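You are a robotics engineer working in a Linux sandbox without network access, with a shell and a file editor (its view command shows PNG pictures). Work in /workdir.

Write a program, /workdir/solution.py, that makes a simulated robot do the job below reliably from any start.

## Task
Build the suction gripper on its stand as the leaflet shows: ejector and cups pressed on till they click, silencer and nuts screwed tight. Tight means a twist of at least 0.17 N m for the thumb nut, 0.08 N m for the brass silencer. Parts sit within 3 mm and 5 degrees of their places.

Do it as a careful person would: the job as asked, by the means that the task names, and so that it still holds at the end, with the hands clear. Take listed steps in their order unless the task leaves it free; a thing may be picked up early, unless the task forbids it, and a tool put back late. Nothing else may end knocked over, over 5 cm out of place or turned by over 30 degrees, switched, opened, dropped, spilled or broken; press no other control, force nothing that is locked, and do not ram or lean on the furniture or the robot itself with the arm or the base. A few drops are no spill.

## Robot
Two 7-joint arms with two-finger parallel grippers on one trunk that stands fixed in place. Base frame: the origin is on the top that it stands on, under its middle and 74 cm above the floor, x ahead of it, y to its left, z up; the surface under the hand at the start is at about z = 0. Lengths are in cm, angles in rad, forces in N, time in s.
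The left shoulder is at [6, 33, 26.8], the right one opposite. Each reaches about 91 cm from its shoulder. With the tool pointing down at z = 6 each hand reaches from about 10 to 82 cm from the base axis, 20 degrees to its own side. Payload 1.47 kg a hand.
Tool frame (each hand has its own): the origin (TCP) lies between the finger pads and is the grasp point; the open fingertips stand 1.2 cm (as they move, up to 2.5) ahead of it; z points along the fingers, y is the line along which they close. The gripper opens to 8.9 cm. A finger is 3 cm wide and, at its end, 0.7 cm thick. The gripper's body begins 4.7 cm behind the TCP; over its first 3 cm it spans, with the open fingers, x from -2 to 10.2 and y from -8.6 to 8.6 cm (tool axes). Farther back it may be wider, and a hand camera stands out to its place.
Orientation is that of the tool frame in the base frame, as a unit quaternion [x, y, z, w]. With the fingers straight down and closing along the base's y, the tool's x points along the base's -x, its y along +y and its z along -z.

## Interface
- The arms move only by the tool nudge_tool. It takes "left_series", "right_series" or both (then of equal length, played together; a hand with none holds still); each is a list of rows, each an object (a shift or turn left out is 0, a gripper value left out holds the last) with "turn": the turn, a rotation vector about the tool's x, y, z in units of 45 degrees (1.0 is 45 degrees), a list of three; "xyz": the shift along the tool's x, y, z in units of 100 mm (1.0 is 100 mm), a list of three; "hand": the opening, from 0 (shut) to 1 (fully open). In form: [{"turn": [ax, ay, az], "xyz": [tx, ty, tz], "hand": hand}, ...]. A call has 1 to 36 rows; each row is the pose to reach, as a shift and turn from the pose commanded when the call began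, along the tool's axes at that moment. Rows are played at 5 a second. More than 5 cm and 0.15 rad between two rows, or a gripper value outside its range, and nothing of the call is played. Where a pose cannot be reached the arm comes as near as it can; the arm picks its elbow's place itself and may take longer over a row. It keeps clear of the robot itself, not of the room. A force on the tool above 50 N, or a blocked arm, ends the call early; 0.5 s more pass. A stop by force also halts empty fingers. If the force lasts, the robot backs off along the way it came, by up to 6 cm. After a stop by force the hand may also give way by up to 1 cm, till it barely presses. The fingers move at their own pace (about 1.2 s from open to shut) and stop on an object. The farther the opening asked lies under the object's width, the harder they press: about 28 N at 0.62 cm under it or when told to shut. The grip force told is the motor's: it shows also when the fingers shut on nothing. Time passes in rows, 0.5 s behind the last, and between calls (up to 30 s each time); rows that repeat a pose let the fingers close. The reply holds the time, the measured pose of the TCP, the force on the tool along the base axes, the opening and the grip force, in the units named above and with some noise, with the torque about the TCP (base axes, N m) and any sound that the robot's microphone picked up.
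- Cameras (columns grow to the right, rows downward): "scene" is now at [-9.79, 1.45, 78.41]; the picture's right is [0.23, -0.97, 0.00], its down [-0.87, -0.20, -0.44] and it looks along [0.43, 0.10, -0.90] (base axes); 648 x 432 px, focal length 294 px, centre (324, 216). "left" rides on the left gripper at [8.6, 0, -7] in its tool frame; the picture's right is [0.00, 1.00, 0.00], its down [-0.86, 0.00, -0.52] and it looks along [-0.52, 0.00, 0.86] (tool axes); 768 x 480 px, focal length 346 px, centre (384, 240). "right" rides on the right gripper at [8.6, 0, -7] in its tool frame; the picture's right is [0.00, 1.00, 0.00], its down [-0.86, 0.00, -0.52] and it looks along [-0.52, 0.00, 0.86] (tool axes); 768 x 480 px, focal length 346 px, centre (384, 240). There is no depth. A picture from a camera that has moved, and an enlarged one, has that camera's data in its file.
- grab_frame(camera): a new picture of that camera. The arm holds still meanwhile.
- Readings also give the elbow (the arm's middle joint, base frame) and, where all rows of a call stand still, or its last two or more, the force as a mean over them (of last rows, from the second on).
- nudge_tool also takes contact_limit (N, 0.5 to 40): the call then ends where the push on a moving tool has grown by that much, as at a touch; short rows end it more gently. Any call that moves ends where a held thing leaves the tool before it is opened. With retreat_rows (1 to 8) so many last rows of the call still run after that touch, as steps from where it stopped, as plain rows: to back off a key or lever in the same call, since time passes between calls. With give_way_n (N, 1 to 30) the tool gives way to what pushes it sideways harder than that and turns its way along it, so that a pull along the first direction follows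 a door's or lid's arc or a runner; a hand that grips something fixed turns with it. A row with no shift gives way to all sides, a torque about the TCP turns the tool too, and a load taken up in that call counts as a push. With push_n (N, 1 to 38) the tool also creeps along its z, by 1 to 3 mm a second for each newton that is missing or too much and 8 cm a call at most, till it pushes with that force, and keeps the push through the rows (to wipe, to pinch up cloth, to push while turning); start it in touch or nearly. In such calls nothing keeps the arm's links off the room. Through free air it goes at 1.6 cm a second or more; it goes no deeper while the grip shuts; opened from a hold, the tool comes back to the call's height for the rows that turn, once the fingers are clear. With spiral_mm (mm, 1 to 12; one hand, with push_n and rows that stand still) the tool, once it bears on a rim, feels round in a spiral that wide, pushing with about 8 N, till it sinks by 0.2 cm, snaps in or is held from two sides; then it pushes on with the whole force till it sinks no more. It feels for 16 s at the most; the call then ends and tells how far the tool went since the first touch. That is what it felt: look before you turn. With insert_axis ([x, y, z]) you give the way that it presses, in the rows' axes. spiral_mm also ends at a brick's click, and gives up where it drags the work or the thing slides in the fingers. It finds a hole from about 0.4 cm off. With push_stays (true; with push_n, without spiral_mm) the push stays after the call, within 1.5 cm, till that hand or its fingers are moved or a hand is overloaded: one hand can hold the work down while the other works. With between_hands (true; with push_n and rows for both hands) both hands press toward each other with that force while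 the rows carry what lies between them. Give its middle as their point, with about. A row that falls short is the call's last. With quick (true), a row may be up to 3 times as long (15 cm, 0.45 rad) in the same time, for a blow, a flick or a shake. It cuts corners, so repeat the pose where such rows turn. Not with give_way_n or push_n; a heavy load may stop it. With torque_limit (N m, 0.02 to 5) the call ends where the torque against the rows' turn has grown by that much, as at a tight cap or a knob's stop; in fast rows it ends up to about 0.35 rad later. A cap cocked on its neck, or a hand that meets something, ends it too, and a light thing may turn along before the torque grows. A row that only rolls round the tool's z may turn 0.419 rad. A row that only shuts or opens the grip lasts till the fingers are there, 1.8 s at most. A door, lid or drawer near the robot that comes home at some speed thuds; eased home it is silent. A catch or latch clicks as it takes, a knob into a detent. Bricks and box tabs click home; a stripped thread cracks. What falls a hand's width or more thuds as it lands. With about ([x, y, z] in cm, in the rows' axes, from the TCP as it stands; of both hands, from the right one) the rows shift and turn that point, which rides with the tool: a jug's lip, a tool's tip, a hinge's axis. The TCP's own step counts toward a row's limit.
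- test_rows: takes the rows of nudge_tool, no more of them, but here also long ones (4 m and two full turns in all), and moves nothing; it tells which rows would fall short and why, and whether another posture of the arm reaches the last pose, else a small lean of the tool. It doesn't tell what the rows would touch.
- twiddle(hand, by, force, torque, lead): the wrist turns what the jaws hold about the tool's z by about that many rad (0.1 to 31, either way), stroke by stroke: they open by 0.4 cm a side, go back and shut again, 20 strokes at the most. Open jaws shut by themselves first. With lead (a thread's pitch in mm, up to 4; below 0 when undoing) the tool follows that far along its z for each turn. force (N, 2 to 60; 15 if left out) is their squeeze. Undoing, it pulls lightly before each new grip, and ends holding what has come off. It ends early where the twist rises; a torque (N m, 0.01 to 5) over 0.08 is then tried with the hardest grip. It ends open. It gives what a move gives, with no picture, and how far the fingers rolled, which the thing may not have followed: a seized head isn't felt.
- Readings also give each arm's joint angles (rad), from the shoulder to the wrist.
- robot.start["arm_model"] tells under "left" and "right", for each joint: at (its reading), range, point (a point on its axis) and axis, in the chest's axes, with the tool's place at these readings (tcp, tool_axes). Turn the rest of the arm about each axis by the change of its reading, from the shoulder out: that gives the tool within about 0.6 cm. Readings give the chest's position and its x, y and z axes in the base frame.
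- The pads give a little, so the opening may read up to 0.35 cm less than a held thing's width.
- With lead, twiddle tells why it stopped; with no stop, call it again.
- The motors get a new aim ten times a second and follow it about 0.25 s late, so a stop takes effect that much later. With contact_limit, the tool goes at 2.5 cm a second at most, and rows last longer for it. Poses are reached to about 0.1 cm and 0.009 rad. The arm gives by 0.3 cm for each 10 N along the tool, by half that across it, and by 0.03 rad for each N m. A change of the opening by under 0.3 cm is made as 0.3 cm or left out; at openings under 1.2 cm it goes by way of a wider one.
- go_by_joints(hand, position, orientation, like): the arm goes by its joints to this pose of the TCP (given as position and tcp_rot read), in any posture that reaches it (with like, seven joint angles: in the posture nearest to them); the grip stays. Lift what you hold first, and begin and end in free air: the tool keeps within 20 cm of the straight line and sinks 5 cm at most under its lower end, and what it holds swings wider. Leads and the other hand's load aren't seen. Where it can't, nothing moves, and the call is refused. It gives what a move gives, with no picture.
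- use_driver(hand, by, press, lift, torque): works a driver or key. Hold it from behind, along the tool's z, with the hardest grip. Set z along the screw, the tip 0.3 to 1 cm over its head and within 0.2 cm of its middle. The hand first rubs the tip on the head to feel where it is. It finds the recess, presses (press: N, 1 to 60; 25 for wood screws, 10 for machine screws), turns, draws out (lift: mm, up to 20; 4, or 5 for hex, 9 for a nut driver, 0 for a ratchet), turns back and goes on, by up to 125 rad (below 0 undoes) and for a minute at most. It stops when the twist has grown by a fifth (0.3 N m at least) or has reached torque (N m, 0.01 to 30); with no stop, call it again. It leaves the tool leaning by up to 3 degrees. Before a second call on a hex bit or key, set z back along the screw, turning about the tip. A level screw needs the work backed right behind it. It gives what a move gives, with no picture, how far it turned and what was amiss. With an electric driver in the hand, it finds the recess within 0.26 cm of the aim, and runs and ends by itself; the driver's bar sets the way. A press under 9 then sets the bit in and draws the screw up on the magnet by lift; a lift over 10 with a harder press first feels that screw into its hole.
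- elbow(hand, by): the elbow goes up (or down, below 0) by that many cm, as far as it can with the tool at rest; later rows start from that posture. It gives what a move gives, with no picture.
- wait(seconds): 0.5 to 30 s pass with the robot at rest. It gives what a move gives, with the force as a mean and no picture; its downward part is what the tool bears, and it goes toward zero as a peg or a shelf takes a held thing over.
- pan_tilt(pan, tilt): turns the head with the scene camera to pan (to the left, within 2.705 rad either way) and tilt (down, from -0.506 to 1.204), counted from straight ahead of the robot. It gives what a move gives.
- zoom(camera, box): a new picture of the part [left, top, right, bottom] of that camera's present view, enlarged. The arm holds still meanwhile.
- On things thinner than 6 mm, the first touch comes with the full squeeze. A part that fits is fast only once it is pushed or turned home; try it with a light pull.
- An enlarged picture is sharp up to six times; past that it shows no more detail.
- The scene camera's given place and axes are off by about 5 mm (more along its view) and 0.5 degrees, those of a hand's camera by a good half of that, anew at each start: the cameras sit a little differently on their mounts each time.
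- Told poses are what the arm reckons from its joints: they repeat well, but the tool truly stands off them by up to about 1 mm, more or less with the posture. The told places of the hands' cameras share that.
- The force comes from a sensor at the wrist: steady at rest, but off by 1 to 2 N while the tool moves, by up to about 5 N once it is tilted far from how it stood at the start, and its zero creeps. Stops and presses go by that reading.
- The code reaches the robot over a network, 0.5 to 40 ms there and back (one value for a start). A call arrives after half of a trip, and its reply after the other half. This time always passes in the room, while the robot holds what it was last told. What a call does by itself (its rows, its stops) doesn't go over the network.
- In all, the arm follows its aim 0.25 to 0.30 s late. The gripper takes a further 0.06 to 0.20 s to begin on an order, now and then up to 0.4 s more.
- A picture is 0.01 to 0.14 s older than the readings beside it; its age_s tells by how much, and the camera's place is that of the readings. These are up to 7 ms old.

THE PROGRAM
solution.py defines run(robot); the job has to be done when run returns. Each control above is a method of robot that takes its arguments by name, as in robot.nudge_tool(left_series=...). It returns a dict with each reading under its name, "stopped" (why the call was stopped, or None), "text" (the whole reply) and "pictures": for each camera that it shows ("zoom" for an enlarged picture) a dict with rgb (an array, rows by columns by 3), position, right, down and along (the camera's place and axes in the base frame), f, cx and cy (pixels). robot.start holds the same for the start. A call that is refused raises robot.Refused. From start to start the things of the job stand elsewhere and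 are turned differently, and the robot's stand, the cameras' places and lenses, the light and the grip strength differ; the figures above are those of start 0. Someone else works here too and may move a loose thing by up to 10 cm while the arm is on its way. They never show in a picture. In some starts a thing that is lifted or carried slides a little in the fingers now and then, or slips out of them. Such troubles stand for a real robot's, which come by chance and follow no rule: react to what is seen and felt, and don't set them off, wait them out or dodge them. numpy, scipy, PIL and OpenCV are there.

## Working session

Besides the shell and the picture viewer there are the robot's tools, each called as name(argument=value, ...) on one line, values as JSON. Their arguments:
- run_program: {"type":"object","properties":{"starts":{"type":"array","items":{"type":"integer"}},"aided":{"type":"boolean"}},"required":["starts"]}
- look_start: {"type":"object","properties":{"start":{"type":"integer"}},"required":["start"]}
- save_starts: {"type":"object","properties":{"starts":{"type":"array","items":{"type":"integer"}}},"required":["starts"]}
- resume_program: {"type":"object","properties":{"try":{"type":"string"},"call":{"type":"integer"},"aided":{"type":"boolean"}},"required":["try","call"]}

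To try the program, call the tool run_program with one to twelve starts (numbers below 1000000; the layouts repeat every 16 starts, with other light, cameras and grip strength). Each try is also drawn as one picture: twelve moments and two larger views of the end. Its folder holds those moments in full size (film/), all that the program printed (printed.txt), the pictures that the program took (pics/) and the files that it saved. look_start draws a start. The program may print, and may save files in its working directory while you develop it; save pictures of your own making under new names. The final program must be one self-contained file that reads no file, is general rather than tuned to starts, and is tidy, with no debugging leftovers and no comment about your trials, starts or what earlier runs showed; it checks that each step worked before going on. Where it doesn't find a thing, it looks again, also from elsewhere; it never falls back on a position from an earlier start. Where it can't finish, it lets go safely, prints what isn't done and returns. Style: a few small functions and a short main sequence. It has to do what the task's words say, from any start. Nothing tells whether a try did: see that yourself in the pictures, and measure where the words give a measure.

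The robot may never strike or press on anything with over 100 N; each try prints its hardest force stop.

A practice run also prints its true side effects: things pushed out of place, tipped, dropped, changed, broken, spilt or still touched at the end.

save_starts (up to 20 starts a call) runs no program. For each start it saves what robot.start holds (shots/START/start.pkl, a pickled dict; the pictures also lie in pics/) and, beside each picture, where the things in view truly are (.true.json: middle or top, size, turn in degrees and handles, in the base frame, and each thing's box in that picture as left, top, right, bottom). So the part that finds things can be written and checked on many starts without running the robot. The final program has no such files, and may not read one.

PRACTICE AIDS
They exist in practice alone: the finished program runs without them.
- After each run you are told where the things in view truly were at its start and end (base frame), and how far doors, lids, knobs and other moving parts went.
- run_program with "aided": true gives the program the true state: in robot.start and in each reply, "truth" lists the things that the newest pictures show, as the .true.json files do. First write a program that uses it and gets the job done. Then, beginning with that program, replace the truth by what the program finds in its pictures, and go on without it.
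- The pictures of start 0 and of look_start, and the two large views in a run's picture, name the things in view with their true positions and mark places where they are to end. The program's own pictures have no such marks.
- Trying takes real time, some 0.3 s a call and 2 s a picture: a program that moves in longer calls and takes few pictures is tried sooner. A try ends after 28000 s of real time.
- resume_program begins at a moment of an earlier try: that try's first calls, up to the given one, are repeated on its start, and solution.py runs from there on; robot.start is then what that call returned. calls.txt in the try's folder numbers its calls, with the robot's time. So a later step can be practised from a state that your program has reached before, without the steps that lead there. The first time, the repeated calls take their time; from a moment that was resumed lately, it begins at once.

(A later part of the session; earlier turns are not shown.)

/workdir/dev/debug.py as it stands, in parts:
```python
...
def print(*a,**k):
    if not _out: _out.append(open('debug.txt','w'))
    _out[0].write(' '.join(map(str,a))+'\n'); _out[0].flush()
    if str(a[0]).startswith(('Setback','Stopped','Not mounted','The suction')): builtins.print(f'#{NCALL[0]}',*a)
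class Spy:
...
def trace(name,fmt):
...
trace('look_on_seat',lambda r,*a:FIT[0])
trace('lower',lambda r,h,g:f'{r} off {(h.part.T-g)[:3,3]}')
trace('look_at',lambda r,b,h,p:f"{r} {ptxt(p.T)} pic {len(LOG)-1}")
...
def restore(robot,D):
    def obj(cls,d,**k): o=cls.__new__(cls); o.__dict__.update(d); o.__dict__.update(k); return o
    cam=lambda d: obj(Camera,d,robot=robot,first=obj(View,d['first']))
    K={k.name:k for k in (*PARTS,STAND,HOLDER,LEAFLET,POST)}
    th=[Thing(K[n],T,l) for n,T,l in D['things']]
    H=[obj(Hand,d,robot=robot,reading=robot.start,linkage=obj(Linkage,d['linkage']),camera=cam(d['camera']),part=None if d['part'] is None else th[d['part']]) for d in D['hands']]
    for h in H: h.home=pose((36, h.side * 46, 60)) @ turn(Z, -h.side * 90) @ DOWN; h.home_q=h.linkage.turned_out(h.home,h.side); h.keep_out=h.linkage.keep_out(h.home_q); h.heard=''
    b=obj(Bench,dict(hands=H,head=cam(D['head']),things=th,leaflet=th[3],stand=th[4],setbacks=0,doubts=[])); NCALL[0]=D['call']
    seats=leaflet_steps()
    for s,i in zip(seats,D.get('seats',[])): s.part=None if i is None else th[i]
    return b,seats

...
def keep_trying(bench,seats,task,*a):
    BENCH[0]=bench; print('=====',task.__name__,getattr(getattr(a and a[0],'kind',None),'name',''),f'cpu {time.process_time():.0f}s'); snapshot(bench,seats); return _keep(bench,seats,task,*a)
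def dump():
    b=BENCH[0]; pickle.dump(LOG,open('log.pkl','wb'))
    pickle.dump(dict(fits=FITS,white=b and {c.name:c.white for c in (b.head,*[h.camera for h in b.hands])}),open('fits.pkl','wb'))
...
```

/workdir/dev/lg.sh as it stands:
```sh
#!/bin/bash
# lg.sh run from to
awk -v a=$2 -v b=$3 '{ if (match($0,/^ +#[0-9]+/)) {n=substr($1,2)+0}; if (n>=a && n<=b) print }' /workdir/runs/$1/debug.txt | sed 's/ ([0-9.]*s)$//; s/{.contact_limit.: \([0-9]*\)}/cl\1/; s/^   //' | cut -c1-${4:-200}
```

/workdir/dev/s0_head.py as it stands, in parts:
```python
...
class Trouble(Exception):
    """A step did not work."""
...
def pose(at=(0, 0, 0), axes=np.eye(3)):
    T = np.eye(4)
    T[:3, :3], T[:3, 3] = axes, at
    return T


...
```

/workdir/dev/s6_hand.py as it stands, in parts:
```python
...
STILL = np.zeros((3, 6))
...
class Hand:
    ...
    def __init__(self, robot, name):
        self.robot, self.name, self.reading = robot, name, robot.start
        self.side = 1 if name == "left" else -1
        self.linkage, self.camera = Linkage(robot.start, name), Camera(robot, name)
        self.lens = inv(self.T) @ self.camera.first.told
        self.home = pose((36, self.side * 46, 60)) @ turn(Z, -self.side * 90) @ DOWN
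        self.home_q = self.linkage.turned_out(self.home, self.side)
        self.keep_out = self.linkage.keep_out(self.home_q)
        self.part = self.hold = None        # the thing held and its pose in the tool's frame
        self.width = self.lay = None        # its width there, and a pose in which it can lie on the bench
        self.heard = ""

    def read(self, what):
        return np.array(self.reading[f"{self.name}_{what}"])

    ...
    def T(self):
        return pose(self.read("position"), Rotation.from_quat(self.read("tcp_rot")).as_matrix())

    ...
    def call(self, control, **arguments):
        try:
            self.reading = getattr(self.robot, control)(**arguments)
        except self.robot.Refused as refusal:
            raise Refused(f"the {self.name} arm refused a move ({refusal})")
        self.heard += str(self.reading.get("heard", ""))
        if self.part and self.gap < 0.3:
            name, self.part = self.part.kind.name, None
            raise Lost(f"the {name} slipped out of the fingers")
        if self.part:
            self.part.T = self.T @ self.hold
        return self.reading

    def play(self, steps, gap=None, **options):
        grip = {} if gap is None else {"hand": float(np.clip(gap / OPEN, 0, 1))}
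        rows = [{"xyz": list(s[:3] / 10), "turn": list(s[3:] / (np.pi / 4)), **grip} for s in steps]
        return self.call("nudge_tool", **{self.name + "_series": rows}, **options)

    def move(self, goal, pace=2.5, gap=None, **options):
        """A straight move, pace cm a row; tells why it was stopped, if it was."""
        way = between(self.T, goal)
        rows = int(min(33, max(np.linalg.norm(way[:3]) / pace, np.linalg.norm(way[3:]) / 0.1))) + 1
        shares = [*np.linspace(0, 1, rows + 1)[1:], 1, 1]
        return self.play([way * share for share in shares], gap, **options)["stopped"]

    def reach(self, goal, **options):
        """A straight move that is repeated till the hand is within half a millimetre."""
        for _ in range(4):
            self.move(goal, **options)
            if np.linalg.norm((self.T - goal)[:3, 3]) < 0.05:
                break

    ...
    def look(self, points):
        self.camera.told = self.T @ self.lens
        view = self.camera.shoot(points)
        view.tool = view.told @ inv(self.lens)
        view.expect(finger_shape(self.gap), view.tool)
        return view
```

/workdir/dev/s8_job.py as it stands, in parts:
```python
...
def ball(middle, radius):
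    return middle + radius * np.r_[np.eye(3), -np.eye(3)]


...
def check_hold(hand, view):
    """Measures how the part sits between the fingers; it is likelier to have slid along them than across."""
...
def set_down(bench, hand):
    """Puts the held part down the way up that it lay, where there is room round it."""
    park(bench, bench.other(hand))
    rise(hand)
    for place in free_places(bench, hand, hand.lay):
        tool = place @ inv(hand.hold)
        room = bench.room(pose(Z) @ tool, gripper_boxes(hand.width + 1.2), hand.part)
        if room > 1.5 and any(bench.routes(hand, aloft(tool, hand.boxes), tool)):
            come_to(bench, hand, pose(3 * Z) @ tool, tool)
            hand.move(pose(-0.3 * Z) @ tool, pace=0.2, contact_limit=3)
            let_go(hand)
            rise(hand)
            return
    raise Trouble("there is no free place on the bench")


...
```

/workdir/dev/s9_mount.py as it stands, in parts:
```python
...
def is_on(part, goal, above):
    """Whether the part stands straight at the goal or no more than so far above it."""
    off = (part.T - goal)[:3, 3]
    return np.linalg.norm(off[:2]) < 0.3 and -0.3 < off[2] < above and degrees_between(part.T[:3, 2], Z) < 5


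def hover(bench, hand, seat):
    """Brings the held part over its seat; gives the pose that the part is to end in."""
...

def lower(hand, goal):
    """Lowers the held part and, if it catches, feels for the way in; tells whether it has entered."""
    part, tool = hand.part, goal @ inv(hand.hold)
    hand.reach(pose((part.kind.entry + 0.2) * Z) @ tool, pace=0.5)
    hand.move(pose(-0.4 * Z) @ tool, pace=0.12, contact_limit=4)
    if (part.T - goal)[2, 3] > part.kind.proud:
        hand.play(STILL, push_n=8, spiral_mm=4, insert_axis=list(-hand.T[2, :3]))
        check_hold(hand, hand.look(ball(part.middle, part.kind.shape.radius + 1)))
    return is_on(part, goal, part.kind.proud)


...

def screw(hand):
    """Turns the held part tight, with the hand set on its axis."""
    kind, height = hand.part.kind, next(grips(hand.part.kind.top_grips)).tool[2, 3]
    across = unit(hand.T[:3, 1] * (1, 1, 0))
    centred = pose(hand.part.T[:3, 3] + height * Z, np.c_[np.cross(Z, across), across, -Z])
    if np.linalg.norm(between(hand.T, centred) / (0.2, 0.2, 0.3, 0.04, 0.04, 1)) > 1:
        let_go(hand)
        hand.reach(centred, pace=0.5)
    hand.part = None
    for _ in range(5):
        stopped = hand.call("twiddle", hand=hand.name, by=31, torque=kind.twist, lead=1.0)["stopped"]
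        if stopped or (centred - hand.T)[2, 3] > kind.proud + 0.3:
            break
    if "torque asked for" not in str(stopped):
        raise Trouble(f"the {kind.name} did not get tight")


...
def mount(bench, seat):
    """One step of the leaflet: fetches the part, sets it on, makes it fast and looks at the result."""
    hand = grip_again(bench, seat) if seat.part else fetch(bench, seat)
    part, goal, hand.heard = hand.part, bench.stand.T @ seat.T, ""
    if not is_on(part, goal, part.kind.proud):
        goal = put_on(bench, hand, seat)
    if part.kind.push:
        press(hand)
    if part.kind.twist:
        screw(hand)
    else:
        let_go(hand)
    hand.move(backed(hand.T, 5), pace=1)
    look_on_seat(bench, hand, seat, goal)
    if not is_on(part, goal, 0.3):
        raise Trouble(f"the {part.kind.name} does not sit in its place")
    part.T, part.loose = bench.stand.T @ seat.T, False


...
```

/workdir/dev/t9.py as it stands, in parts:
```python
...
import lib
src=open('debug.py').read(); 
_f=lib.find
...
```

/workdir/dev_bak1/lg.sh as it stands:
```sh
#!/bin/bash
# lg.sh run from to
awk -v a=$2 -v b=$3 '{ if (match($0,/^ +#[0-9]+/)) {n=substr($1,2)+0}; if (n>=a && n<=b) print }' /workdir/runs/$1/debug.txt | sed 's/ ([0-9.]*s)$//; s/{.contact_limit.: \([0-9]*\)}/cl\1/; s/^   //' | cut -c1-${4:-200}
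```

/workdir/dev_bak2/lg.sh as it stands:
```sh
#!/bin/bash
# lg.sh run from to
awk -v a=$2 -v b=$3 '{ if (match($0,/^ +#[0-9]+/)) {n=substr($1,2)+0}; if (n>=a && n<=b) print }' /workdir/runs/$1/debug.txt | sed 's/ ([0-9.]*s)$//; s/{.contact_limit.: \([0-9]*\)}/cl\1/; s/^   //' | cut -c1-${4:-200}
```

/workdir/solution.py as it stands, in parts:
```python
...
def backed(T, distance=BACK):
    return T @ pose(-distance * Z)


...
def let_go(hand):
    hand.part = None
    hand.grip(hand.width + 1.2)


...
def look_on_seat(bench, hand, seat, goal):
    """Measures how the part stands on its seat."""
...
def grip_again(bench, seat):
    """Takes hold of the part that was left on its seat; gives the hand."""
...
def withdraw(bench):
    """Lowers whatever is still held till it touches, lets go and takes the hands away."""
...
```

View /workdir/pics/m.png

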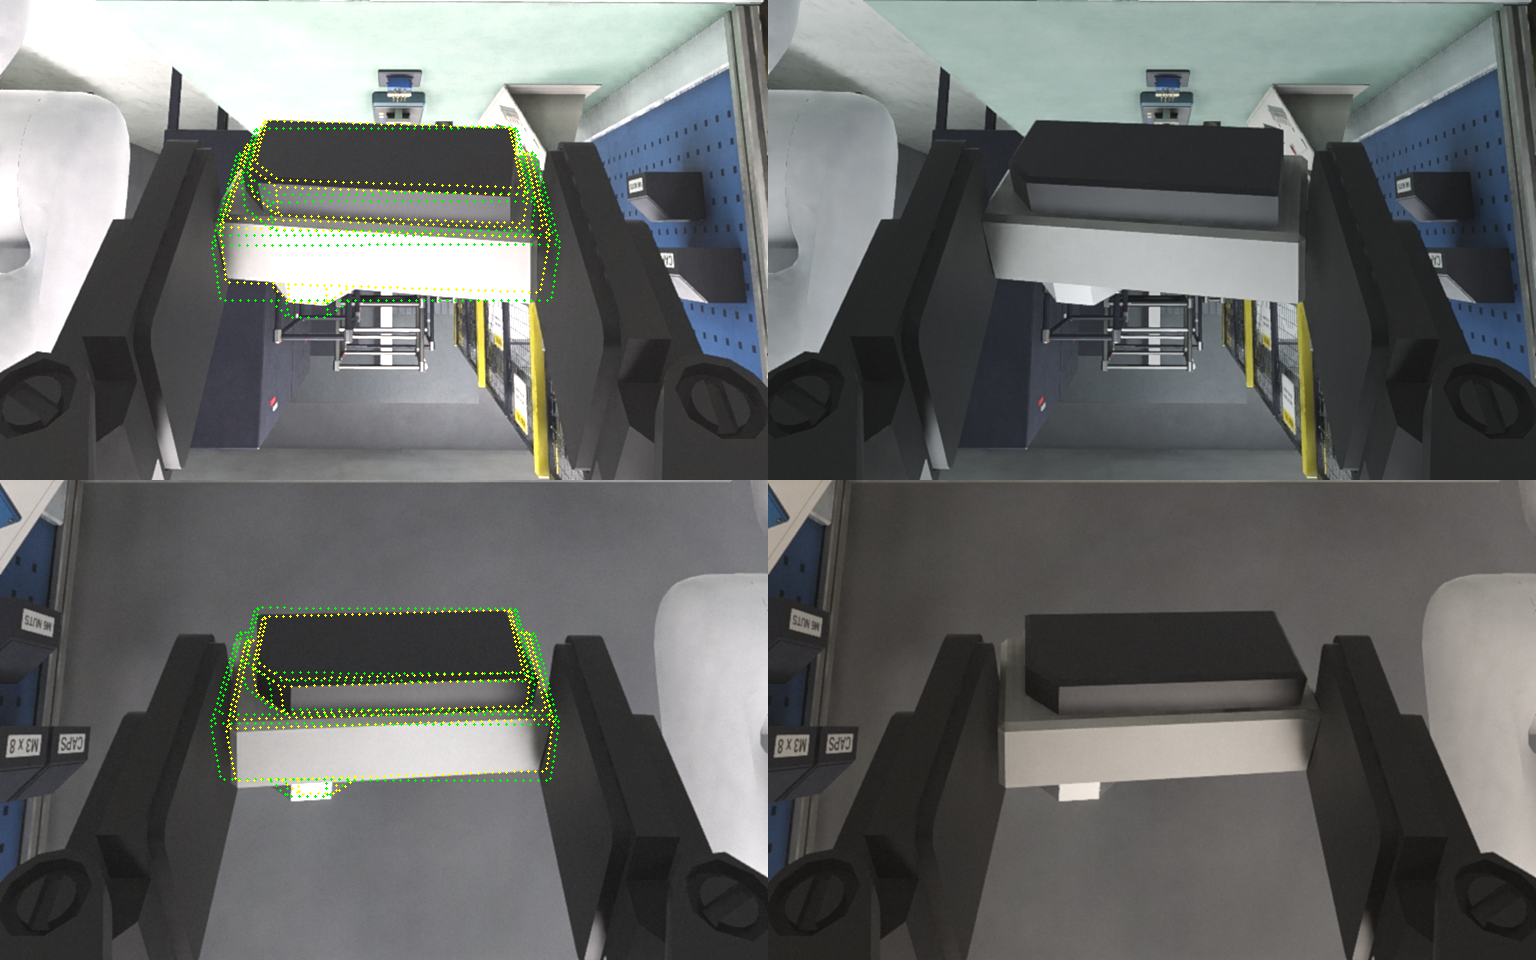

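```bash
cd /workdir/dev; python3 - <<'EOF'
def sub(f,a,b):
    s=open(f).read(); assert s.count(a)==1,(f,a,s.count(a)); open(f,'w').write(s.replace(a,b))
s=open('s9_mount.py').read()
a=s.index('def lower('); b=s.index('def screw(')
s=s[:a]+'''def lower(hand, goal, feel):
    """Lowers the held part till it touches; if it catches, or if asked to, feels for the way in."""
    part, tool = hand.part, goal @ inv(hand.hold)
    hand.reach(pose((part.kind.entry + 0.2) * Z) @ tool, pace=0.5)
    hand.move(pose(-0.4 * Z) @ tool, pace=0.12, contact_limit=4)
    if feel or (part.T - goal)[2, 3] > part.kind.proud:
        hand.play(STILL, push_n=8, spiral_mm=4, insert_axis=list(-hand.T[2, :3]))
        check_hold(hand, hand.look(ball(part.middle, part.kind.shape.radius + 1)))


def press(hand, force):
    """Pushes the held part down; tells whether it has clicked home or at least withstands a light pull."""
    up = hand.T[2, :3]
    hand.play(np.zeros((10, 6)), push_n=force, insert_axis=list(-up))
    if "snap" in hand.heard or "click" in hand.heard:
        return True
    for _ in range(20):
        hand.play([np.r_[0.08 * up, 0, 0, 0]] * 2)
        if hand.read("force")[2] < -3:
            return True
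    return False


def put_on(bench, hand, seat):
    """Sets the held part on its seat and, if it is a push fit, presses it home; gives the pose that it is to end in."""
    part, kind, goal = hand.part, seat.kind, bench.stand.T @ seat.T
    for attempt in range(4):
        if attempt or not is_on(part, goal, kind.proud):
            goal = hover(bench, hand, seat)
            seat.part = part
            lower(hand, goal, feel=attempt % 2)
        if is_on(part, goal, kind.proud) and (not kind.push or press(hand, kind.push + 2 * attempt)):
            return goal
    raise Trouble(f"the {kind.name} does not go onto its seat")


'''+s[b:]
open('s9_mount.py','w').write(s)
sub('s9_mount.py','''    part, goal, hand.heard = hand.part, bench.stand.T @ seat.T, ""
    if not is_on(part, goal, part.kind.proud):
        goal = put_on(bench, hand, seat)
    if part.kind.push:
        press(hand)
    if part.kind.twist:''','''    part, hand.heard = hand.part, ""
    goal = put_on(bench, hand, seat)
    if part.kind.twist:''')
sub('debug.py',"trace('lower',lambda r,h,g:f'{r} off {(h.part.T-g)[:3,3]}')","trace('lower',lambda r,h,g,feel:f'{is_on(h.part,g,h.part.kind.proud)} off {(h.part.T-g)[:3,3]}')\ntrace('press',lambda r,*a:r)")
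EOF
ls ../runs/022_start54/state*; ls ../runs/022_start57/state*; sed -n 1,8p xa.py; cat x3.py; grep -n "=====" ../runs/022_start54/debug.txt; grep -h "heard" ../runs/02*/debug.txt | sed 's/.*heard: //' | sort | uniq -c
```

```text
../runs/022_start54/state_0.pkl
../runs/022_start54/state_116.pkl
../runs/022_start54/state_135.pkl
../runs/022_start54/state_161.pkl
../runs/022_start54/state_182.pkl
../runs/022_start54/state_202.pkl
../runs/022_start54/state_218.pkl
../runs/022_start54/state_240.pkl
../runs/022_start54/state_36.pkl
../runs/022_start54/state_65.pkl
../runs/022_start54/state_98.pkl
../runs/022_start57/state_0.pkl
../runs/022_start57/state_111.pkl
../runs/022_start57/state_130.pkl
../runs/022_start57/state_148.pkl
../runs/022_start57/state_169.pkl
../runs/022_start57/state_189.pkl
../runs/022_start57/state_209.pkl
../runs/022_start57/state_228.pkl
../runs/022_start57/state_36.pkl
../runs/022_start57/state_68.pkl
../runs/022_start57/state_96.pkl

def after(bench,hand,part,seat,goal):
    part.loose=False; part.T=bench.stand.T@seat.T; seat.part=part
    hand.move(backed(hand.T,5),pace=1)
    view=with_screens(hand.look(ball(part.middle,part.kind.shape.radius+1.5)),all_but(bench,part))
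    refine(part.kind.shape,goal,[view],(.1,.1,.3,.02,.02,.03),CLOSE); print('AFTER',part.kind.name,FIT[0])

def run(robot):
    robot=Spy(robot)
    try:
        bench=Bench(robot); BENCH[0]=bench; get_to_know(bench); snapshot(bench,leaflet_steps())
    finally: dump()
1:===== get_to_know  cpu 1s
32:===== clear_round_stand  cpu 48s
33:===== mount ejector cpu 49s
65:===== mount silencer cpu 54s
101:===== mount cup arm cpu 60s
123:===== mount cup arm cpu 62s
146:===== mount thumb nut cpu 65s
176:===== mount thumb nut cpu 67s
201:===== mount suction cup cpu 70s
225:===== mount suction cup cpu 74s
245:===== mount suction cup cpu 77s
271:===== mount suction cup cpu 81s
     80 snap
      3 thud
```

```bash
cd /workdir/dev; cat > xb.py <<'EOF'

def run(robot):
    robot=Spy(robot)
    try:
        bench,seats=restore(robot,pickle.load(open('/workdir/runs/022_start54/state_240.pkl','rb'))); BENCH[0]=bench
        for k in (8,7):
            hand=grip_again(bench,seats[k]); up=hand.T[2,:3]; z0=hand.T[2,3]
            for i in range(10):
                hand.play([np.r_[0.08 * up, 0, 0, 0]] * 2)
                if hand.read("force")[2] < -3: break
            builtins.print('seat',k,'pull steps',i,hand.read('force'),hand.T[2,3]-z0)
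            hand.heard=''
            builtins.print('press',press(hand,25),repr(hand.heard),hand.read('force'))
            let_go(hand); hand.move(backed(hand.T,5),pace=1); look_on_seat(bench,hand,seats[k],bench.stand.T@seats[k].T)
        global check_hold
        good=check_hold; n=[0]
        def bad(hand,view):
            good(hand,view)
            if hand.T[2,2]<-0.99 and hand.T[2,3]<18 and not n[0]:
                n[0]=1; hand.hold=pose((-0.6,0,0.6))@hand.hold; hand.part.T=hand.T@hand.hold
        check_hold=bad
        keep_trying(bench,seats,mount,seats[9]); withdraw(bench)
    finally: dump()
EOF
cat s[0-9]_*.py debug.py xb.py > ../solution.py
```

```text
(no output)
```

resume_program(try="022_start54", call=240)

```text
start 54: the program ran to its end; ended at 1293 s after 199 calls; force stops 0; side effects: none; picture: runs/023_start54/film.png
truly, at the start (base frame, cm): cup arm middle [21.0, 4.9, 2.6], turned 180.0 degrees; cup arm middle [37.0, 29.0, 2.6], turned -48.0 degrees; thumb nut middle [45.1, 10.5, 0.8], turned -126.0 degrees; suction cup middle [26.1, 17.2, 1.1], turned -129.0 degrees; suction cup middle [44.8, -2.9, 1.1], turned 104.0 degrees; thumb nut middle [40.2, 17.9, 0.8], turned -97.0 degrees; suction cup middle [46.5, 3.2, 1.1], turned 120.0 degrees; suction cup middle [51.5, -12.4, 1.1], turned 54.0 degrees; vacuum ejector middle [51.3, -7.3, 1.1], turned 133.0 degrees; brass silencer middle [39.4, -29.9, 0.8], turned -136.0 degrees; cup holder middle [37.0, -17.5, 0.7], turned -90.0 degrees; leaflet middle [66.3, -2.4, 13.3], turned -91.0 degrees
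truly, at the end (base frame, cm): cup arm middle [35.0, 11.4, 8.7], turned -91.0 degrees; cup arm middle [35.1, -1.4, 8.7], turned -90.0 degrees; thumb nut middle [35.0, 11.4, 8.3], turned -136.0 degrees; suction cup middle [40.1, -1.5, 11.7], turned -91.0 degrees; suction cup middle [30.0, 11.4, 11.7], turned 33.0 degrees; thumb nut middle [35.0, -1.4, 8.3], turned -87.0 degrees; suction cup middle [40.0, 11.3, 11.7], turned 146.0 degrees; suction cup middle [30.1, -1.4, 11.7], turned -120.0 degrees; vacuum ejector middle [35.0, 5.0, 7.6], turned -90.0 degrees; brass silencer middle [36.3, 5.0, 9.7], turned -35.0 degrees
seat 8 pull steps 9 [ 0.4 -0.1 -0.1] 0.7599999999999998
press True 'snap' [-8.6  7.5 24.5]
seat 7 pull steps 2 [-1.2 -2.  -4. ] 0.0
press True '' [ 2.9 -6.  -5.1]
#375 Setback: the suction cup does not go onto its seat.
#379 Setback: the suction cup slipped out of the fingers.
```

```bash
cd /workdir/dev; ./lg.sh 023_start54 295 385 230 | grep -v "nudge . *p\[.*F\[.\{0,18\}\] gap [0-9./]* *$" ; ./lg.sh 023_start54 305 335 120
```

```text
#297 1014s nudge r cl5 p[51.56, -12.41, 3.78] F[0.1, 0.2, 0.1] gap 3.75/0.1  
#300 1021s go_by r  p[30.12, -1.48, 19.41] F[0.2, 0.0, -0.4] gap 1.47/27.5  
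#301 1024s nudge r cl8 p[29.98, -1.53, 16.59] F[0.1, 0.0, -0.1] gap 2.16/28.1  
check_hold: suction cup [-0.06 -0.06 -0.01] [ 0.1  0.3 -0. ] share 0.51 score 6.3 pic 5
seat_as_seen: [ 0.06  0.03 -0.  ] [-0.  -0.  -0.3] share 0.50 score 2.3 pic 5
#304 1030s nudge r cl4 p[29.92, -2.07, 15.05] F[-0.1, -0.3, 0.4] gap 2.16/27.8 stopped in row 9 (right hand): TOUCH 
lower: True off [0.05 0.05 0.06]
#305 1033s nudge r {'push_n': 25} p[30.15, -1.84, 14.92] F[-2.6, -4.1, 22.7] gap 2.12/27.7  
press: False
#327 1054s go_by r  p[29.68, -2.05, 19.92] F[0.1, 0.0, 0.0] gap 2.12/28.1  
#328 1056s nudge r cl8 p[29.66, -2.06, 17.18] F[0.5, -0.1, -0.4] gap 2.12/28.1  
check_hold: suction cup [-0.06  0.   -0.03] [-0.2  2.4  0. ] share 0.40 score 5.3 pic 6
seat_as_seen: [ 0.1  -0.01  0.  ] [-0.  -0.  -0.3] share 0.52 score 2.3 pic 6
#334 1067s nudge r cl4 p[29.67, -2.23, 14.72] F[0.2, -0.2, 0.1] gap 2.12/28.1 stopped in row 12 (right hand): TOUCH 
#335 1072s nudge r {'push_n': 8, 'spiral_mm': 4} p[29.48, -2.48, 14.05] F[-0.1, 0.0, 0.4] gap 2.12/28.1 stopped in row 3 (right hand): it sank and bears again, or is held from two sides the right tool went since the first touch: [
check_hold: suction cup [ 0.01  0.01 -0.01] [0.1 0.7 0. ] share 0.39 score 5.6 pic 7
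lower: False off [-0.15 -0.27 -0.87]
#338 1078s go_by r  p[29.55, -2.31, 19.86] F[0.0, -0.2, -0.1] gap 2.12/27.6  
#339 1080s nudge r cl8 p[29.52, -2.19, 17.22] F[0.1, 0.0, -0.3] gap 2.12/28.0  
check_hold: suction cup [ 0.    0.01 -0.01] [-0.2  0.  -0. ] share 0.42 score 5.4 pic 8
seat_as_seen: [ 0.1  0.  -0. ] [ 0.  -0.  -0.3] share 0.51 score 2.3 pic 8
#343 1088s nudge r cl4 p[29.69, -2.23, 14.72] F[-0.4, 0.1, 0.2] gap 2.12/27.8 stopped in row 12 (right hand): TOUCH 
lower: True off [ 0.03  0.   -0.19]
#344 1091s nudge r {'push_n': 29} p[30.03, -1.87, 14.31] F[-4.1, -4.3, 27.3] gap 2.12/27.4  
press: False
#366 1112s go_by r  p[29.51, -2.3, 19.96] F[-0.1, -0.3, -0.1] gap 2.12/27.6  
#367 1114s nudge r cl8 p[29.54, -2.19, 17.11] F[0.1, 0.1, -0.1] gap 2.12/28.1  
check_hold: suction cup [-0.33 -0.   -0.05] [ 0.  10.2  0. ] share 0.39 score 4.9 pic 9
seat_as_seen: [ 0.09 -0.01 -0.  ] [ 0.  -0.  -0.3] share 0.52 score 2.4 pic 9
#373 1126s nudge r cl4 p[29.18, -2.96, 14.25] F[0.2, -0.1, 0.0] gap 2.12/28.0  
#374 1132s nudge r {'push_n': 8, 'spiral_mm': 4} p[28.94, -3.12, 10.25] F[-0.3, -0.4, 1.2] gap 2.12/27.7 stopped in row 3 (right hand): it sank and bears again, or is held from two sides the right tool went since the first touch: 
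check_hold: suction cup [-0.01 -0.01 -0.01] [ 0.1 -0.6 -0. ] share 0.38 score 5.2 pic 10
lower: False off [-0.23 -0.11 -4.3 ]
Setback: the suction cup does not go onto its seat.
#378 1145s go_by r  p[19.79, 1.81, 19.82] F[0.0, -0.4, 0.0] gap 1.45/28.1  
#379 1148s nudge r cl8 p[19.8, 1.81, 14.5] F[0.1, -0.3, -0.3] gap 0.0/23.1 stopped in row 3 (right hand): the held thing left the tool heard: thud
Setback: the suction cup slipped out of the fingers.
#383 1158s go_by r  p[36.03, -46.04, 60.04] F[-0.1, -0.3, -0.3] gap 2.99/0.1  
find: holder 7.2 [ 36.9 -17.6   0.7] t0
find: suction cup 1.2 [ 9.6 -0.7  1. ] t70
#305 1033s nudge r {'push_n': 25} p[30.15, -1.84, 14.92] F[-2.6, -4.1, 22.7] gap 2.12/27.7  
#306 1034s nudge r  p[30.14, -1.8, 14.92] F[-2.2, -3.0, 22.3] gap 2.12/28.3  
#307 1034s nudge r  p[30.14, -1.76, 14.91] F[-1.0, -2.1, 20.0] gap 2.12/27.6  
#308 1035s nudge r  p[30.15, -1.75, 14.92] F[-0.3, -0.1, 17.5] gap 2.12/27.2  
#309 1036s nudge r  p[30.15, -1.75, 14.92] F[0.2, 0.5, 15.6] gap 2.12/27.9  
#310 1037s nudge r  p[30.14, -1.76, 14.92] F[0.7, 1.1, 13.6] gap 2.12/28.2  
#311 1038s nudge r  p[30.13, -1.77, 14.92] F[0.5, 1.1, 13.8] gap 2.12/27.5  
#312 1039s nudge r  p[30.11, -1.8, 14.93] F[1.0, 1.7, 11.5] gap 2.12/27.9  
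#313 1040s nudge r  p[30.12, -1.81, 14.93] F[0.1, 0.9, 10.8] gap 2.12/27.5  
#314 1041s nudge r  p[30.13, -1.82, 14.94] F[0.4, 1.4, 8.9] gap 2.12/28.0  
#315 1042s nudge r  p[30.12, -1.86, 14.94] F[1.2, 2.0, 6.8] gap 2.12/28.2  
#316 1043s nudge r  p[30.11, -1.89, 14.95] F[0.8, 1.6, 7.3] gap 2.12/27.8  
#317 1044s nudge r  p[30.1, -1.91, 14.95] F[1.6, 1.1, 5.4] gap 2.12/27.6  
#318 1045s nudge r  p[30.05, -1.96, 14.96] F[1.7, 1.7, 3.9] gap 2.12/27.7  
#319 1046s nudge r  p[30.03, -1.97, 14.96] F[1.2, 0.9, 4.2] gap 2.12/27.4  
#320 1047s nudge r  p[30.0, -2.04, 14.94] F[0.7, 0.8, 3.0] gap 2.12/28.6  
#321 1048s nudge r  p[29.95, -2.09, 14.94] F[1.2, 1.2, 2.3] gap 2.12/28.1  
#322 1049s nudge r  p[29.86, -2.11, 14.97] F[-0.5, 0.2, 0.7] gap 2.12/28.0  
#323 1050s nudge r  p[29.87, -2.13, 15.05] F[0.4, -0.2, -0.1] gap 2.12/27.5  
#324 1050s nudge r  p[29.88, -2.12, 15.06] F[0.1, -0.2, 0.1] gap 2.12/28.1  
#325 1051s nudge r  p[29.89, -2.11, 15.15] F[0.2, -0.1, -0.2] gap 2.12/28.2  
press: False
#326 1053s nudge r  p[29.9, -2.15, 19.97] F[0.1, 0.0, -0.3] gap 2.12/27.8  
#327 1054s go_by r  p[29.68, -2.05, 19.92] F[0.1, 0.0, 0.0] gap 2.12/28.1  
#328 1056s nudge r cl8 p[29.66, -2.06, 17.18] F[0.5, -0.1, -0.4] gap 2.12/28.1  
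check_hold: suction cup [-0.06  0.   -0.03] [-0.2  2.4  0. ] share 0.40 score 5.3 pic 6
seat_as_seen: [ 0.1  -0.01  0.  ] [-0.  -0.  -0.3] share 0.52 score 2.3 pic 6
#330 1061s nudge r  p[29.72, -2.31, 15.88] F[0.1, 0.0, 0.1] gap 2.12/28.3  
#331 1062s nudge r  p[29.59, -2.17, 15.82] F[0.3, 0.2, -0.1] gap 2.12/27.8  
#332 1063s nudge r  p[29.71, -2.2, 15.82] F[0.1, 0.2, -0.2] gap 2.12/27.5  
#333 1064s nudge r  p[29.59, -2.28, 15.8] F[0.4, -0.1, 0.0] gap 2.12/27.9  
#334 1067s nudge r cl4 p[29.67, -2.23, 14.72] F[0.2, -0.2, 0.1] gap 2.12/28.1 stopped in row 12 (right hand): TOUCH 
#335 1072s nudge r {'push_n': 8, 'spiral_mm': 4} p[29.48, -2.48, 14.05] F[-0.1, 0.0, 0.4] gap 2.12/28.1 stopped in row 3
check_hold: suction cup [ 0.01  0.01 -0.01] [0.1 0.7 0. ] share 0.39 score 5.6 pic 7
lower: False off [-0.15 -0.27 -0.87]
```

```bash
cd /workdir/dev; python3 - <<'EOF'
def sub(f,a,b):
    s=open(f).read(); assert s.count(a)==1,(f,a,s.count(a)); open(f,'w').write(s.replace(a,b))
s=open('s9_mount.py').read()
a=s.index('def lower('); b=s.index('def screw(')
s=s[:a]+'''def lower(hand, goal, feel):
    """Lowers the held part till it touches; if it catches, or if asked to, feels for the way in."""
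    part, tool = hand.part, goal @ inv(hand.hold)
    hand.reach(pose((part.kind.entry + 0.2) * Z) @ tool, pace=0.5)
    touched = hand.move(pose(-0.6 * Z) @ tool, pace=0.12, contact_limit=4)
    if touched and (feel or (part.T - goal)[2, 3] > part.kind.proud):
        hand.play(STILL, push_n=8, spiral_mm=4, insert_axis=list(-hand.T[2, :3]))
        check_hold(hand, hand.look(ball(part.middle, part.kind.shape.radius + 1)))


def press(hand, force):
    """Pushes the held part down; tells whether it has clicked home or at least withstands a light pull."""
    up = hand.T[2, :3]
    hand.play(np.zeros((10, 6)), push_n=force, insert_axis=list(-up))
    for _ in range(14):
        borne = hand.read("force")[2]
        if hand.clicked or borne < -3:
            return True
        hand.play([np.r_[(0.08 + 0.025 * max(borne, 0)) * up, 0, 0, 0]] * 2)
    return False


def put_on(bench, hand, seat):
    """Sets the held part on its seat and, if it is a push fit, presses it home; gives the pose that it is to end in."""
    part, kind, goal = hand.part, seat.kind, bench.stand.T @ seat.T
    for again in (False, True):
        hand.clicked = False
        if again or not is_on(part, goal, kind.proud):
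            goal = hover(bench, hand, seat)
            seat.part = part
            lower(hand, goal, feel=again)
        if hand.clicked or is_on(part, goal, kind.proud):
            if not kind.push or press(hand, kind.push + 6 * again):
                return goal
    raise Trouble(f"the {kind.name} does not go onto its seat")


'''+s[b:]
open('s9_mount.py','w').write(s)
sub('s9_mount.py','''    part, hand.heard = hand.part, ""
    goal = put_on(bench, hand, seat)
''','''    part, goal = hand.part, put_on(bench, hand, seat)
''')
sub('s6_hand.py','''        self.heard = ""
''','''        self.clicked = False
''')
sub('s6_hand.py','''        self.heard += str(self.reading.get("heard", ""))
''','''        self.clicked |= any(sound in str(self.reading.get("heard")) for sound in ("snap", "click"))
''')
sub('s8_job.py','hand.move(pose(-0.3 * Z) @ tool, pace=0.2, contact_limit=3)','hand.move(pose(-Z) @ tool, pace=0.2, contact_limit=3)')
sub('debug.py',"h.heard=''","h.clicked=False")
s=open('xb.py').read()
a=s.index('        for k in (8,7)'); b=s.index('        global')
s=s[:a]+'''        seats[8].part.loose=True
        keep_trying(bench,seats,mount,seats[8])
        seats[7].part.loose=True
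        keep_trying(bench,seats,mount,seats[7])
'''+s[b:]
open('xb.py','w').write(s)
EOF
grep -h "^lower:" -B8 ../runs/02[012]*/debug.txt | grep -E "^check_hold|^lower" | awk '/^check_hold/{k=$2} /^lower/{print k,$0}' | python3 -c "
import sys,re
from collections import defaultdict
D=defaultdict(list)
for l in sys.stdin:
    v=re.findall(r'-?\d+\.?\d*',l[l.index('['):]); D[l.split()[0]].append(float(v[2]))
for k,v in D.items(): print(k,sorted(v))
"
cat s[0-9]_*.py debug.py xb.py > ../solution.py
```

```text
ejector [0.02, 0.06, 0.09, 0.11, 0.13, 0.13, 0.15, 0.15, 0.15, 0.15, 0.15, 0.17, 0.19, 0.21, 0.27, 0.31, 0.33]
silencer [0.19, 0.25, 0.27, 0.27, 0.28, 0.3, 0.31, 0.31, 0.32, 0.33, 0.33, 0.35, 0.35, 0.35, 0.35, 0.36, 0.41]
cup [-0.11, -0.04, -0.03, -0.02, -0.02, -0.01, -0.01, -0.01, -0.01, -0.01, -0.0, -0.0, 0.0, 0.01, 0.01, 0.01, 0.01, 0.01, 0.01, 0.02, 0.02, 0.02, 0.02, 0.02, 0.03, 0.03, 0.04, 0.05, 0.07, 0.08, 0.08, 0.15]
thumb [0.52, 0.55, 0.55, 0.55, 0.56, 0.57, 0.57, 0.57, 0.58, 0.58, 0.58, 0.58, 0.59, 0.59, 0.59, 0.59, 0.59, 0.6, 0.6, 0.6, 0.6, 0.6, 0.61, 0.61, 0.61, 0.61, 0.62, 0.62, 0.63, 0.63, 0.64, 0.64]
suction [-0.16, -0.12, -0.1, -0.08, -0.0, 0.05, 0.05, 0.05, 0.05, 0.06, 0.07, 0.07, 0.07, 0.07, 0.07, 0.07, 0.07, 0.07, 0.07, 0.07, 0.08, 0.08, 0.08, 0.09, 0.09, 0.09, 0.09, 0.09, 0.09, 0.1, 0.1, 0.1, 0.1, 0.1, 0.11, 0.11, 0.11, 0.11, 0.11, 0.11, 0.11, 0.11, 0.11, 0.11, 0.12, 0.12, 0.12, 0.12, 0.12, 0.13, 0.13, 0.14, 0.14, 0.15, 0.17, 0.2, 0.27, 0.28, 0.34, 0.35, 0.35, 0.4, 0.4, 0.4, 0.41]
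```

resume_program(try="022_start54", call=240)

```text
start 54: the program ran to its end; ended at 1258 s after 149 calls; force stops 0; side effects: none; picture: runs/024_start54/film.png
truly, at the start (base frame, cm): cup arm middle [21.0, 4.9, 2.6], turned 180.0 degrees; cup arm middle [37.0, 29.0, 2.6], turned -48.0 degrees; thumb nut middle [45.1, 10.5, 0.8], turned -126.0 degrees; suction cup middle [26.1, 17.2, 1.1], turned -129.0 degrees; suction cup middle [44.8, -2.9, 1.1], turned 104.0 degrees; thumb nut middle [40.2, 17.9, 0.8], turned -97.0 degrees; suction cup middle [46.5, 3.2, 1.1], turned 120.0 degrees; suction cup middle [51.5, -12.4, 1.1], turned 54.0 degrees; vacuum ejector middle [51.3, -7.3, 1.1], turned 133.0 degrees; brass silencer middle [39.4, -29.9, 0.8], turned -136.0 degrees; cup holder middle [37.0, -17.5, 0.7], turned -90.0 degrees; leaflet middle [66.3, -2.4, 13.3], turned -91.0 degrees
truly, at the end (base frame, cm): cup arm middle [35.0, 11.4, 8.7], turned -91.0 degrees; cup arm middle [35.1, -1.4, 8.7], turned -90.0 degrees; thumb nut middle [35.0, 11.4, 8.3], turned -136.0 degrees; suction cup middle [40.1, -1.5, 11.7], turned -90.0 degrees; suction cup middle [30.0, 11.4, 11.7], turned 32.0 degrees; thumb nut middle [35.0, -1.4, 8.3], turned -87.0 degrees; suction cup middle [40.0, 11.3, 11.7], turned 146.0 degrees; suction cup middle [30.1, -1.4, 11.7], turned 30.0 degrees; vacuum ejector middle [35.0, 5.0, 7.6], turned -90.0 degrees; brass silencer middle [36.3, 5.0, 9.7], turned -35.0 degrees
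#279 Setback: the suction cup sits askew in the fingers.
#333 Setback: the suction cup does not go onto its seat.
#358 Setback: the suction cup sits askew in the fingers.
```

```bash
cd /workdir/dev; ./lg.sh 024_start54 240 400 200 | grep -v "nudge . *p\[.*F\[.\{0,18\}\] gap [0-9./]* *$"; ./lg.sh 024_start54 272 281 120
```

```text
#242 940s go_by l  p[40.0, -1.57, 21.35] F[0.4, 0.0, -0.2] gap 3.36/0.1  
#243 941s nudge l cl8 p[40.01, -1.55, 21.46] F[0.3, -0.1, -0.1] gap 5.15/0.0  
look_on_seat: [0.11 0.08 0.05] [-0.2  0.1  0. ] share 0.63 score 7.9 pic 0
#246 946s nudge l cl5 p[40.15, -1.39, 14.42] F[0.4, -0.2, 0.0] gap 3.75/0.1  
#248 950s nudge l {'push_n': 25} p[40.11, -1.54, 14.08] F[-9.4, 8.0, 24.6] gap 2.16/27.7  heard: snap
press: True
look_on_seat: [ 0.06  0.09 -0.06] [-0.2 -0.1  0. ] share 0.62 score 7.9 pic 1
===== mount suction cup cpu 1s
#252 956s go_by l  p[29.98, 11.3, 21.41] F[0.6, 0.2, -0.1] gap 3.4/0.0  
#253 957s nudge l cl8 p[30.09, 11.25, 21.43] F[0.4, -0.2, -0.1] gap 5.2/0.0  
look_on_seat: [ 0.06  0.18 -0.09] [-0.2  0.   0. ] share 0.61 score 3.9 pic 2
#256 961s nudge l cl5 p[30.04, 11.43, 14.32] F[0.6, -0.1, -0.1] gap 3.8/0.0  
#258 966s nudge l {'push_n': 25} p[30.1, 11.36, 14.12] F[-8.7, 6.3, 24.8] gap 2.12/27.6  
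press: True
look_on_seat: [ 0.06  0.18 -0.06] [-0.2  0.1  0. ] share 0.62 score 4.1 pic 3
===== mount suction cup cpu 2s
#269 980s go_by l  p[35.99, 45.99, 60.0] F[0.6, -0.3, 0.1] gap 3.4/0.0  
#270 983s go_by r  p[51.36, -12.76, 17.92] F[0.1, 0.0, 0.0] gap 3.04/0.1  
#271 986s nudge r cl8 p[51.32, -12.79, 10.84] F[0.3, 0.2, 0.0] gap 5.15/0.1  
find: suction cup 7.8 [ 51.5 -12.4   1.1] t0
look_at: True [ 51.54 -12.42  -0.  ] yaw 0.2 tilt 0.1 pic 4
#274 992s nudge r cl5 p[51.54, -12.48, 3.79] F[0.2, 0.3, 0.1] gap 3.75/0.0  
#277 999s go_by r  p[30.12, -1.61, 19.32] F[0.1, -0.1, -0.3] gap 1.15/25.5  
#278 1002s nudge r cl8 p[30.0, -1.53, 16.59] F[0.3, 0.2, -0.1] gap 1.15/25.4  
check_hold TROUBLE the suction cup sits askew in the fingers
Setback: the suction cup sits askew in the fingers.
#281 1012s go_by r  p[21.04, 2.96, 19.31] F[0.2, -0.4, 0.2] gap 1.08/25.5  
#282 1018s nudge r cl8 p[20.95, 2.92, 6.81] F[0.1, -0.1, 0.1] gap 1.08/25.3  
#283 1023s nudge r cl3 p[21.0, 2.98, 2.83] F[0.4, -0.2, -0.3] gap 1.08/25.5  
#286 1033s go_by r  p[36.0, -45.94, 60.03] F[-0.1, 0.1, -0.2] gap 3.36/0.0  
find: holder 6.9 [ 36.9 -17.6   0.7] t0
find: suction cup 5.7 [20.7  3.2  1.1] t0
#293 1045s go_by l  p[20.57, 3.13, 17.97] F[0.5, 0.0, -0.2] gap 3.4/0.0  
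#294 1049s nudge l cl8 p[20.62, 3.18, 10.8] F[0.7, -0.2, 0.0] gap 5.2/0.1  
find: suction cup 7.5 [20.6  3.3  1.1] t0
look_at: True [20.62  3.28 -0.  ] yaw 0.2 tilt 0.2 pic 12
#297 1054s nudge l cl5 p[20.62, 3.29, 3.76] F[0.4, -0.1, -0.1] gap 3.8/0.1  
#300 1066s go_by l  p[30.06, -1.55, 19.32] F[0.5, 0.1, -0.1] gap 1.47/27.6  
#301 1068s nudge l cl8 p[30.03, -1.52, 16.55] F[0.5, 0.1, 0.1] gap 2.07/28.3  
check_hold: suction cup [-0.03  0.09 -0.01] [-0.4 -0.2 -0. ] share 0.57 score 4.9 pic 13
seat_as_seen: [ 0.06  0.19 -0.  ] [-0.  -0.  -0.1] share 0.50 score 2.0 pic 13
#307 1078s nudge l cl4 p[29.86, -0.78, 15.05] F[0.5, 0.0, 0.3] gap 2.12/28.0 stopped in row 9 (left hand): TOUCH 
lower: True off [-0.03 -0.01  0.09]
#308 1081s nudge l {'push_n': 25} p[30.04, -1.08, 14.89] F[-3.7, 4.7, 24.6] gap 2.12/27.9  
press: False
#324 1096s go_by l  p[29.84, -0.96, 19.82] F[0.4, -0.1, -0.2] gap 2.12/28.2  
#325 1098s nudge l cl8 p[29.73, -1.0, 17.19] F[0.8, -0.1, -0.1] gap 2.12/28.2  
check_hold: suction cup [ 0.11 -0.03  0.03] [ 0.2  7.9 -0. ] share 0.38 score 4.2 pic 14
seat_as_seen: [ 0.04  0.18 -0.  ] [-0.  -0.  -0.1] share 0.51 score 2.1 pic 14
#331 1109s nudge l cl4 p[29.78, -0.42, 14.85] F[0.5, 0.0, 0.8] gap 2.12/28.1 stopped in row 12 (left hand): TOUCH 
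#332 1116s nudge l {'push_n': 8, 'spiral_mm': 4} p[29.72, 0.35, 13.16] F[0.0, 0.9, 0.3] gap 2.12/27.6 stopped in row 3 (left hand): it sank and bears again, or is held from two sides the left tool wen
check_hold: suction cup [-0.   -0.01 -0.01] [ 0.1 -0.4 -0. ] share 0.39 score 3.8 pic 15
lower: False off [-0.05  0.75 -1.72]
Setback: the suction cup does not go onto its seat.
#336 1129s go_by l  p[20.14, 3.47, 19.95] F[0.6, 0.0, -0.3] gap 2.12/27.2  
#337 1135s nudge l cl8 p[20.16, 3.4, 7.35] F[0.6, -0.2, -0.3] gap 2.12/27.6  
#338 1140s nudge l cl3 p[20.2, 3.44, 3.43] F[0.3, -0.2, 0.4] gap 2.12/27.8 stopped in row 22 (left hand): TOUCH 
#342 1150s go_by l  p[36.0, 46.01, 60.01] F[0.9, -0.5, -0.2] gap 3.4/0.0  
find: holder 6.9 [ 36.9 -17.6   0.7] t0
find: suction cup 5.8 [20.5  3.2  1.1] t0
#349 1162s go_by l  p[20.48, 3.16, 17.94] F[0.5, -0.2, -0.2] gap 3.4/0.0  
#350 1166s nudge l cl8 p[20.51, 3.23, 10.78] F[0.7, 0.0, 0.1] gap 5.2/0.0  
find: suction cup 7.7 [20.5  3.3  1.1] t0
look_at: True [20.46  3.34 -0.  ] yaw 0.4 tilt 0.2 pic 22
#353 1171s nudge l cl5 p[20.46, 3.42, 3.8] F[0.6, -0.2, -0.2] gap 3.8/0.2  
#356 1178s go_by l  p[29.98, -1.52, 19.29] F[0.4, -0.1, -0.2] gap 0.64/25.9  
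#357 1180s nudge l cl8 p[29.94, -1.44, 16.7] F[0.6, -0.2, -0.3] gap 0.64/26.6  
check_hold TROUBLE the suction cup sits askew in the fingers
Setback: the suction cup sits askew in the fingers.
#360 1185s go_by l  p[21.01, 6.12, 19.37] F[0.7, -0.5, -0.4] gap 0.64/26.0  
#361 1191s nudge l cl8 p[21.03, 6.06, 6.85] F[0.5, -0.2, -0.2] gap 0.64/26.5  
#362 1196s nudge l cl3 p[21.0, 6.07, 2.81] F[0.6, -0.2, 0.0] gap 0.64/25.9  
#365 1205s go_by l  p[36.01, 46.0, 60.02] F[0.6, -0.7, -0.5] gap 3.4/0.1  
find: holder 6.9 [ 36.9 -17.6   0.7] t0
find: suction cup 5.7 [20.7  6.   1.1] t0; 0.0 [40.7  3.8  2.1] t0
#372 1217s go_by l  p[20.6, 5.93, 17.92] F[0.7, -0.2, -0.4] gap 3.4/0.1  
#373 1221s nudge l cl8 p[20.66, 6.06, 10.88] F[0.7, -0.2, -0.3] gap 5.2/0.2  
find: suction cup 8.2 [20.6  6.2  1.1] t0
look_at: True [20.62  6.15 -0.  ] yaw -0.7 tilt 0.1 pic 30
#376 1226s nudge l cl5 p[20.64, 6.16, 3.79] F[0.6, 0.0, -0.2] gap 3.8/0.0  
#379 1238s go_by l  p[30.01, -1.53, 19.34] F[0.7, -0.4, -0.2] gap 1.47/27.8  
#380 1240s nudge l cl8 p[30.04, -1.55, 16.56] F[0.5, -0.1, -0.3] gap 2.12/27.7  
check_hold: suction cup [-0.04  0.1   0.01] [-0.4  0.   0. ] share 0.56 score 4.9 pic 31
seat_as_seen: [ 0.04  0.15 -0.  ] [-0.  -0.  -0.1] share 0.52 score 2.1 pic 31
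#384 1248s nudge l cl4 p[30.02, -1.39, 14.5] F[0.9, -0.2, 0.5] gap 2.16/28.0 stopped in row 9 (left hand): TOUCH 
lower: True off [ 0.03 -0.02  0.1 ]
#385 1251s nudge l {'push_n': 25} p[30.08, -1.47, 14.24] F[-5.3, 8.2, 23.7] gap 2.16/27.9  heard: snap
press: True
look_on_seat: [ 0.01 -0.   -0.04] [-0.2 -0.1  0. ] share 0.65 score 8.2 pic 32
#389 1258s go_by l  p[36.0, 45.99, 60.06] F[0.4, -0.3, -0.2] gap 3.4/0.0  
#273 989s nudge r  p[51.58, -12.36, 8.85] F[0.3, -0.2, -0.3] gap 3.75/0.0  
#274 992s nudge r cl5 p[51.54, -12.48, 3.79] F[0.2, 0.3, 0.1] gap 3.75/0.0  
#275 994s nudge r  p[51.55, -12.47, 3.81] F[0.2, 0.3, 0.6] gap 1.47/27.7  
#276 997s nudge r  p[51.51, -12.43, 19.3] F[0.2, -0.1, -0.1] gap 0.99/25.3  
#277 999s go_by r  p[30.12, -1.61, 19.32] F[0.1, -0.1, -0.3] gap 1.15/25.5  
#278 1002s nudge r cl8 p[30.0, -1.53, 16.59] F[0.3, 0.2, -0.1] gap 1.15/25.4  
check_hold TROUBLE the suction cup sits askew in the fingers
Setback: the suction cup sits askew in the fingers.
#280 1006s nudge r  p[29.99, -1.51, 19.36] F[0.1, -0.1, -0.4] gap 1.15/25.0  
#281 1012s go_by r  p[21.04, 2.96, 19.31] F[0.2, -0.4, 0.2] gap 1.08/25.5  
```

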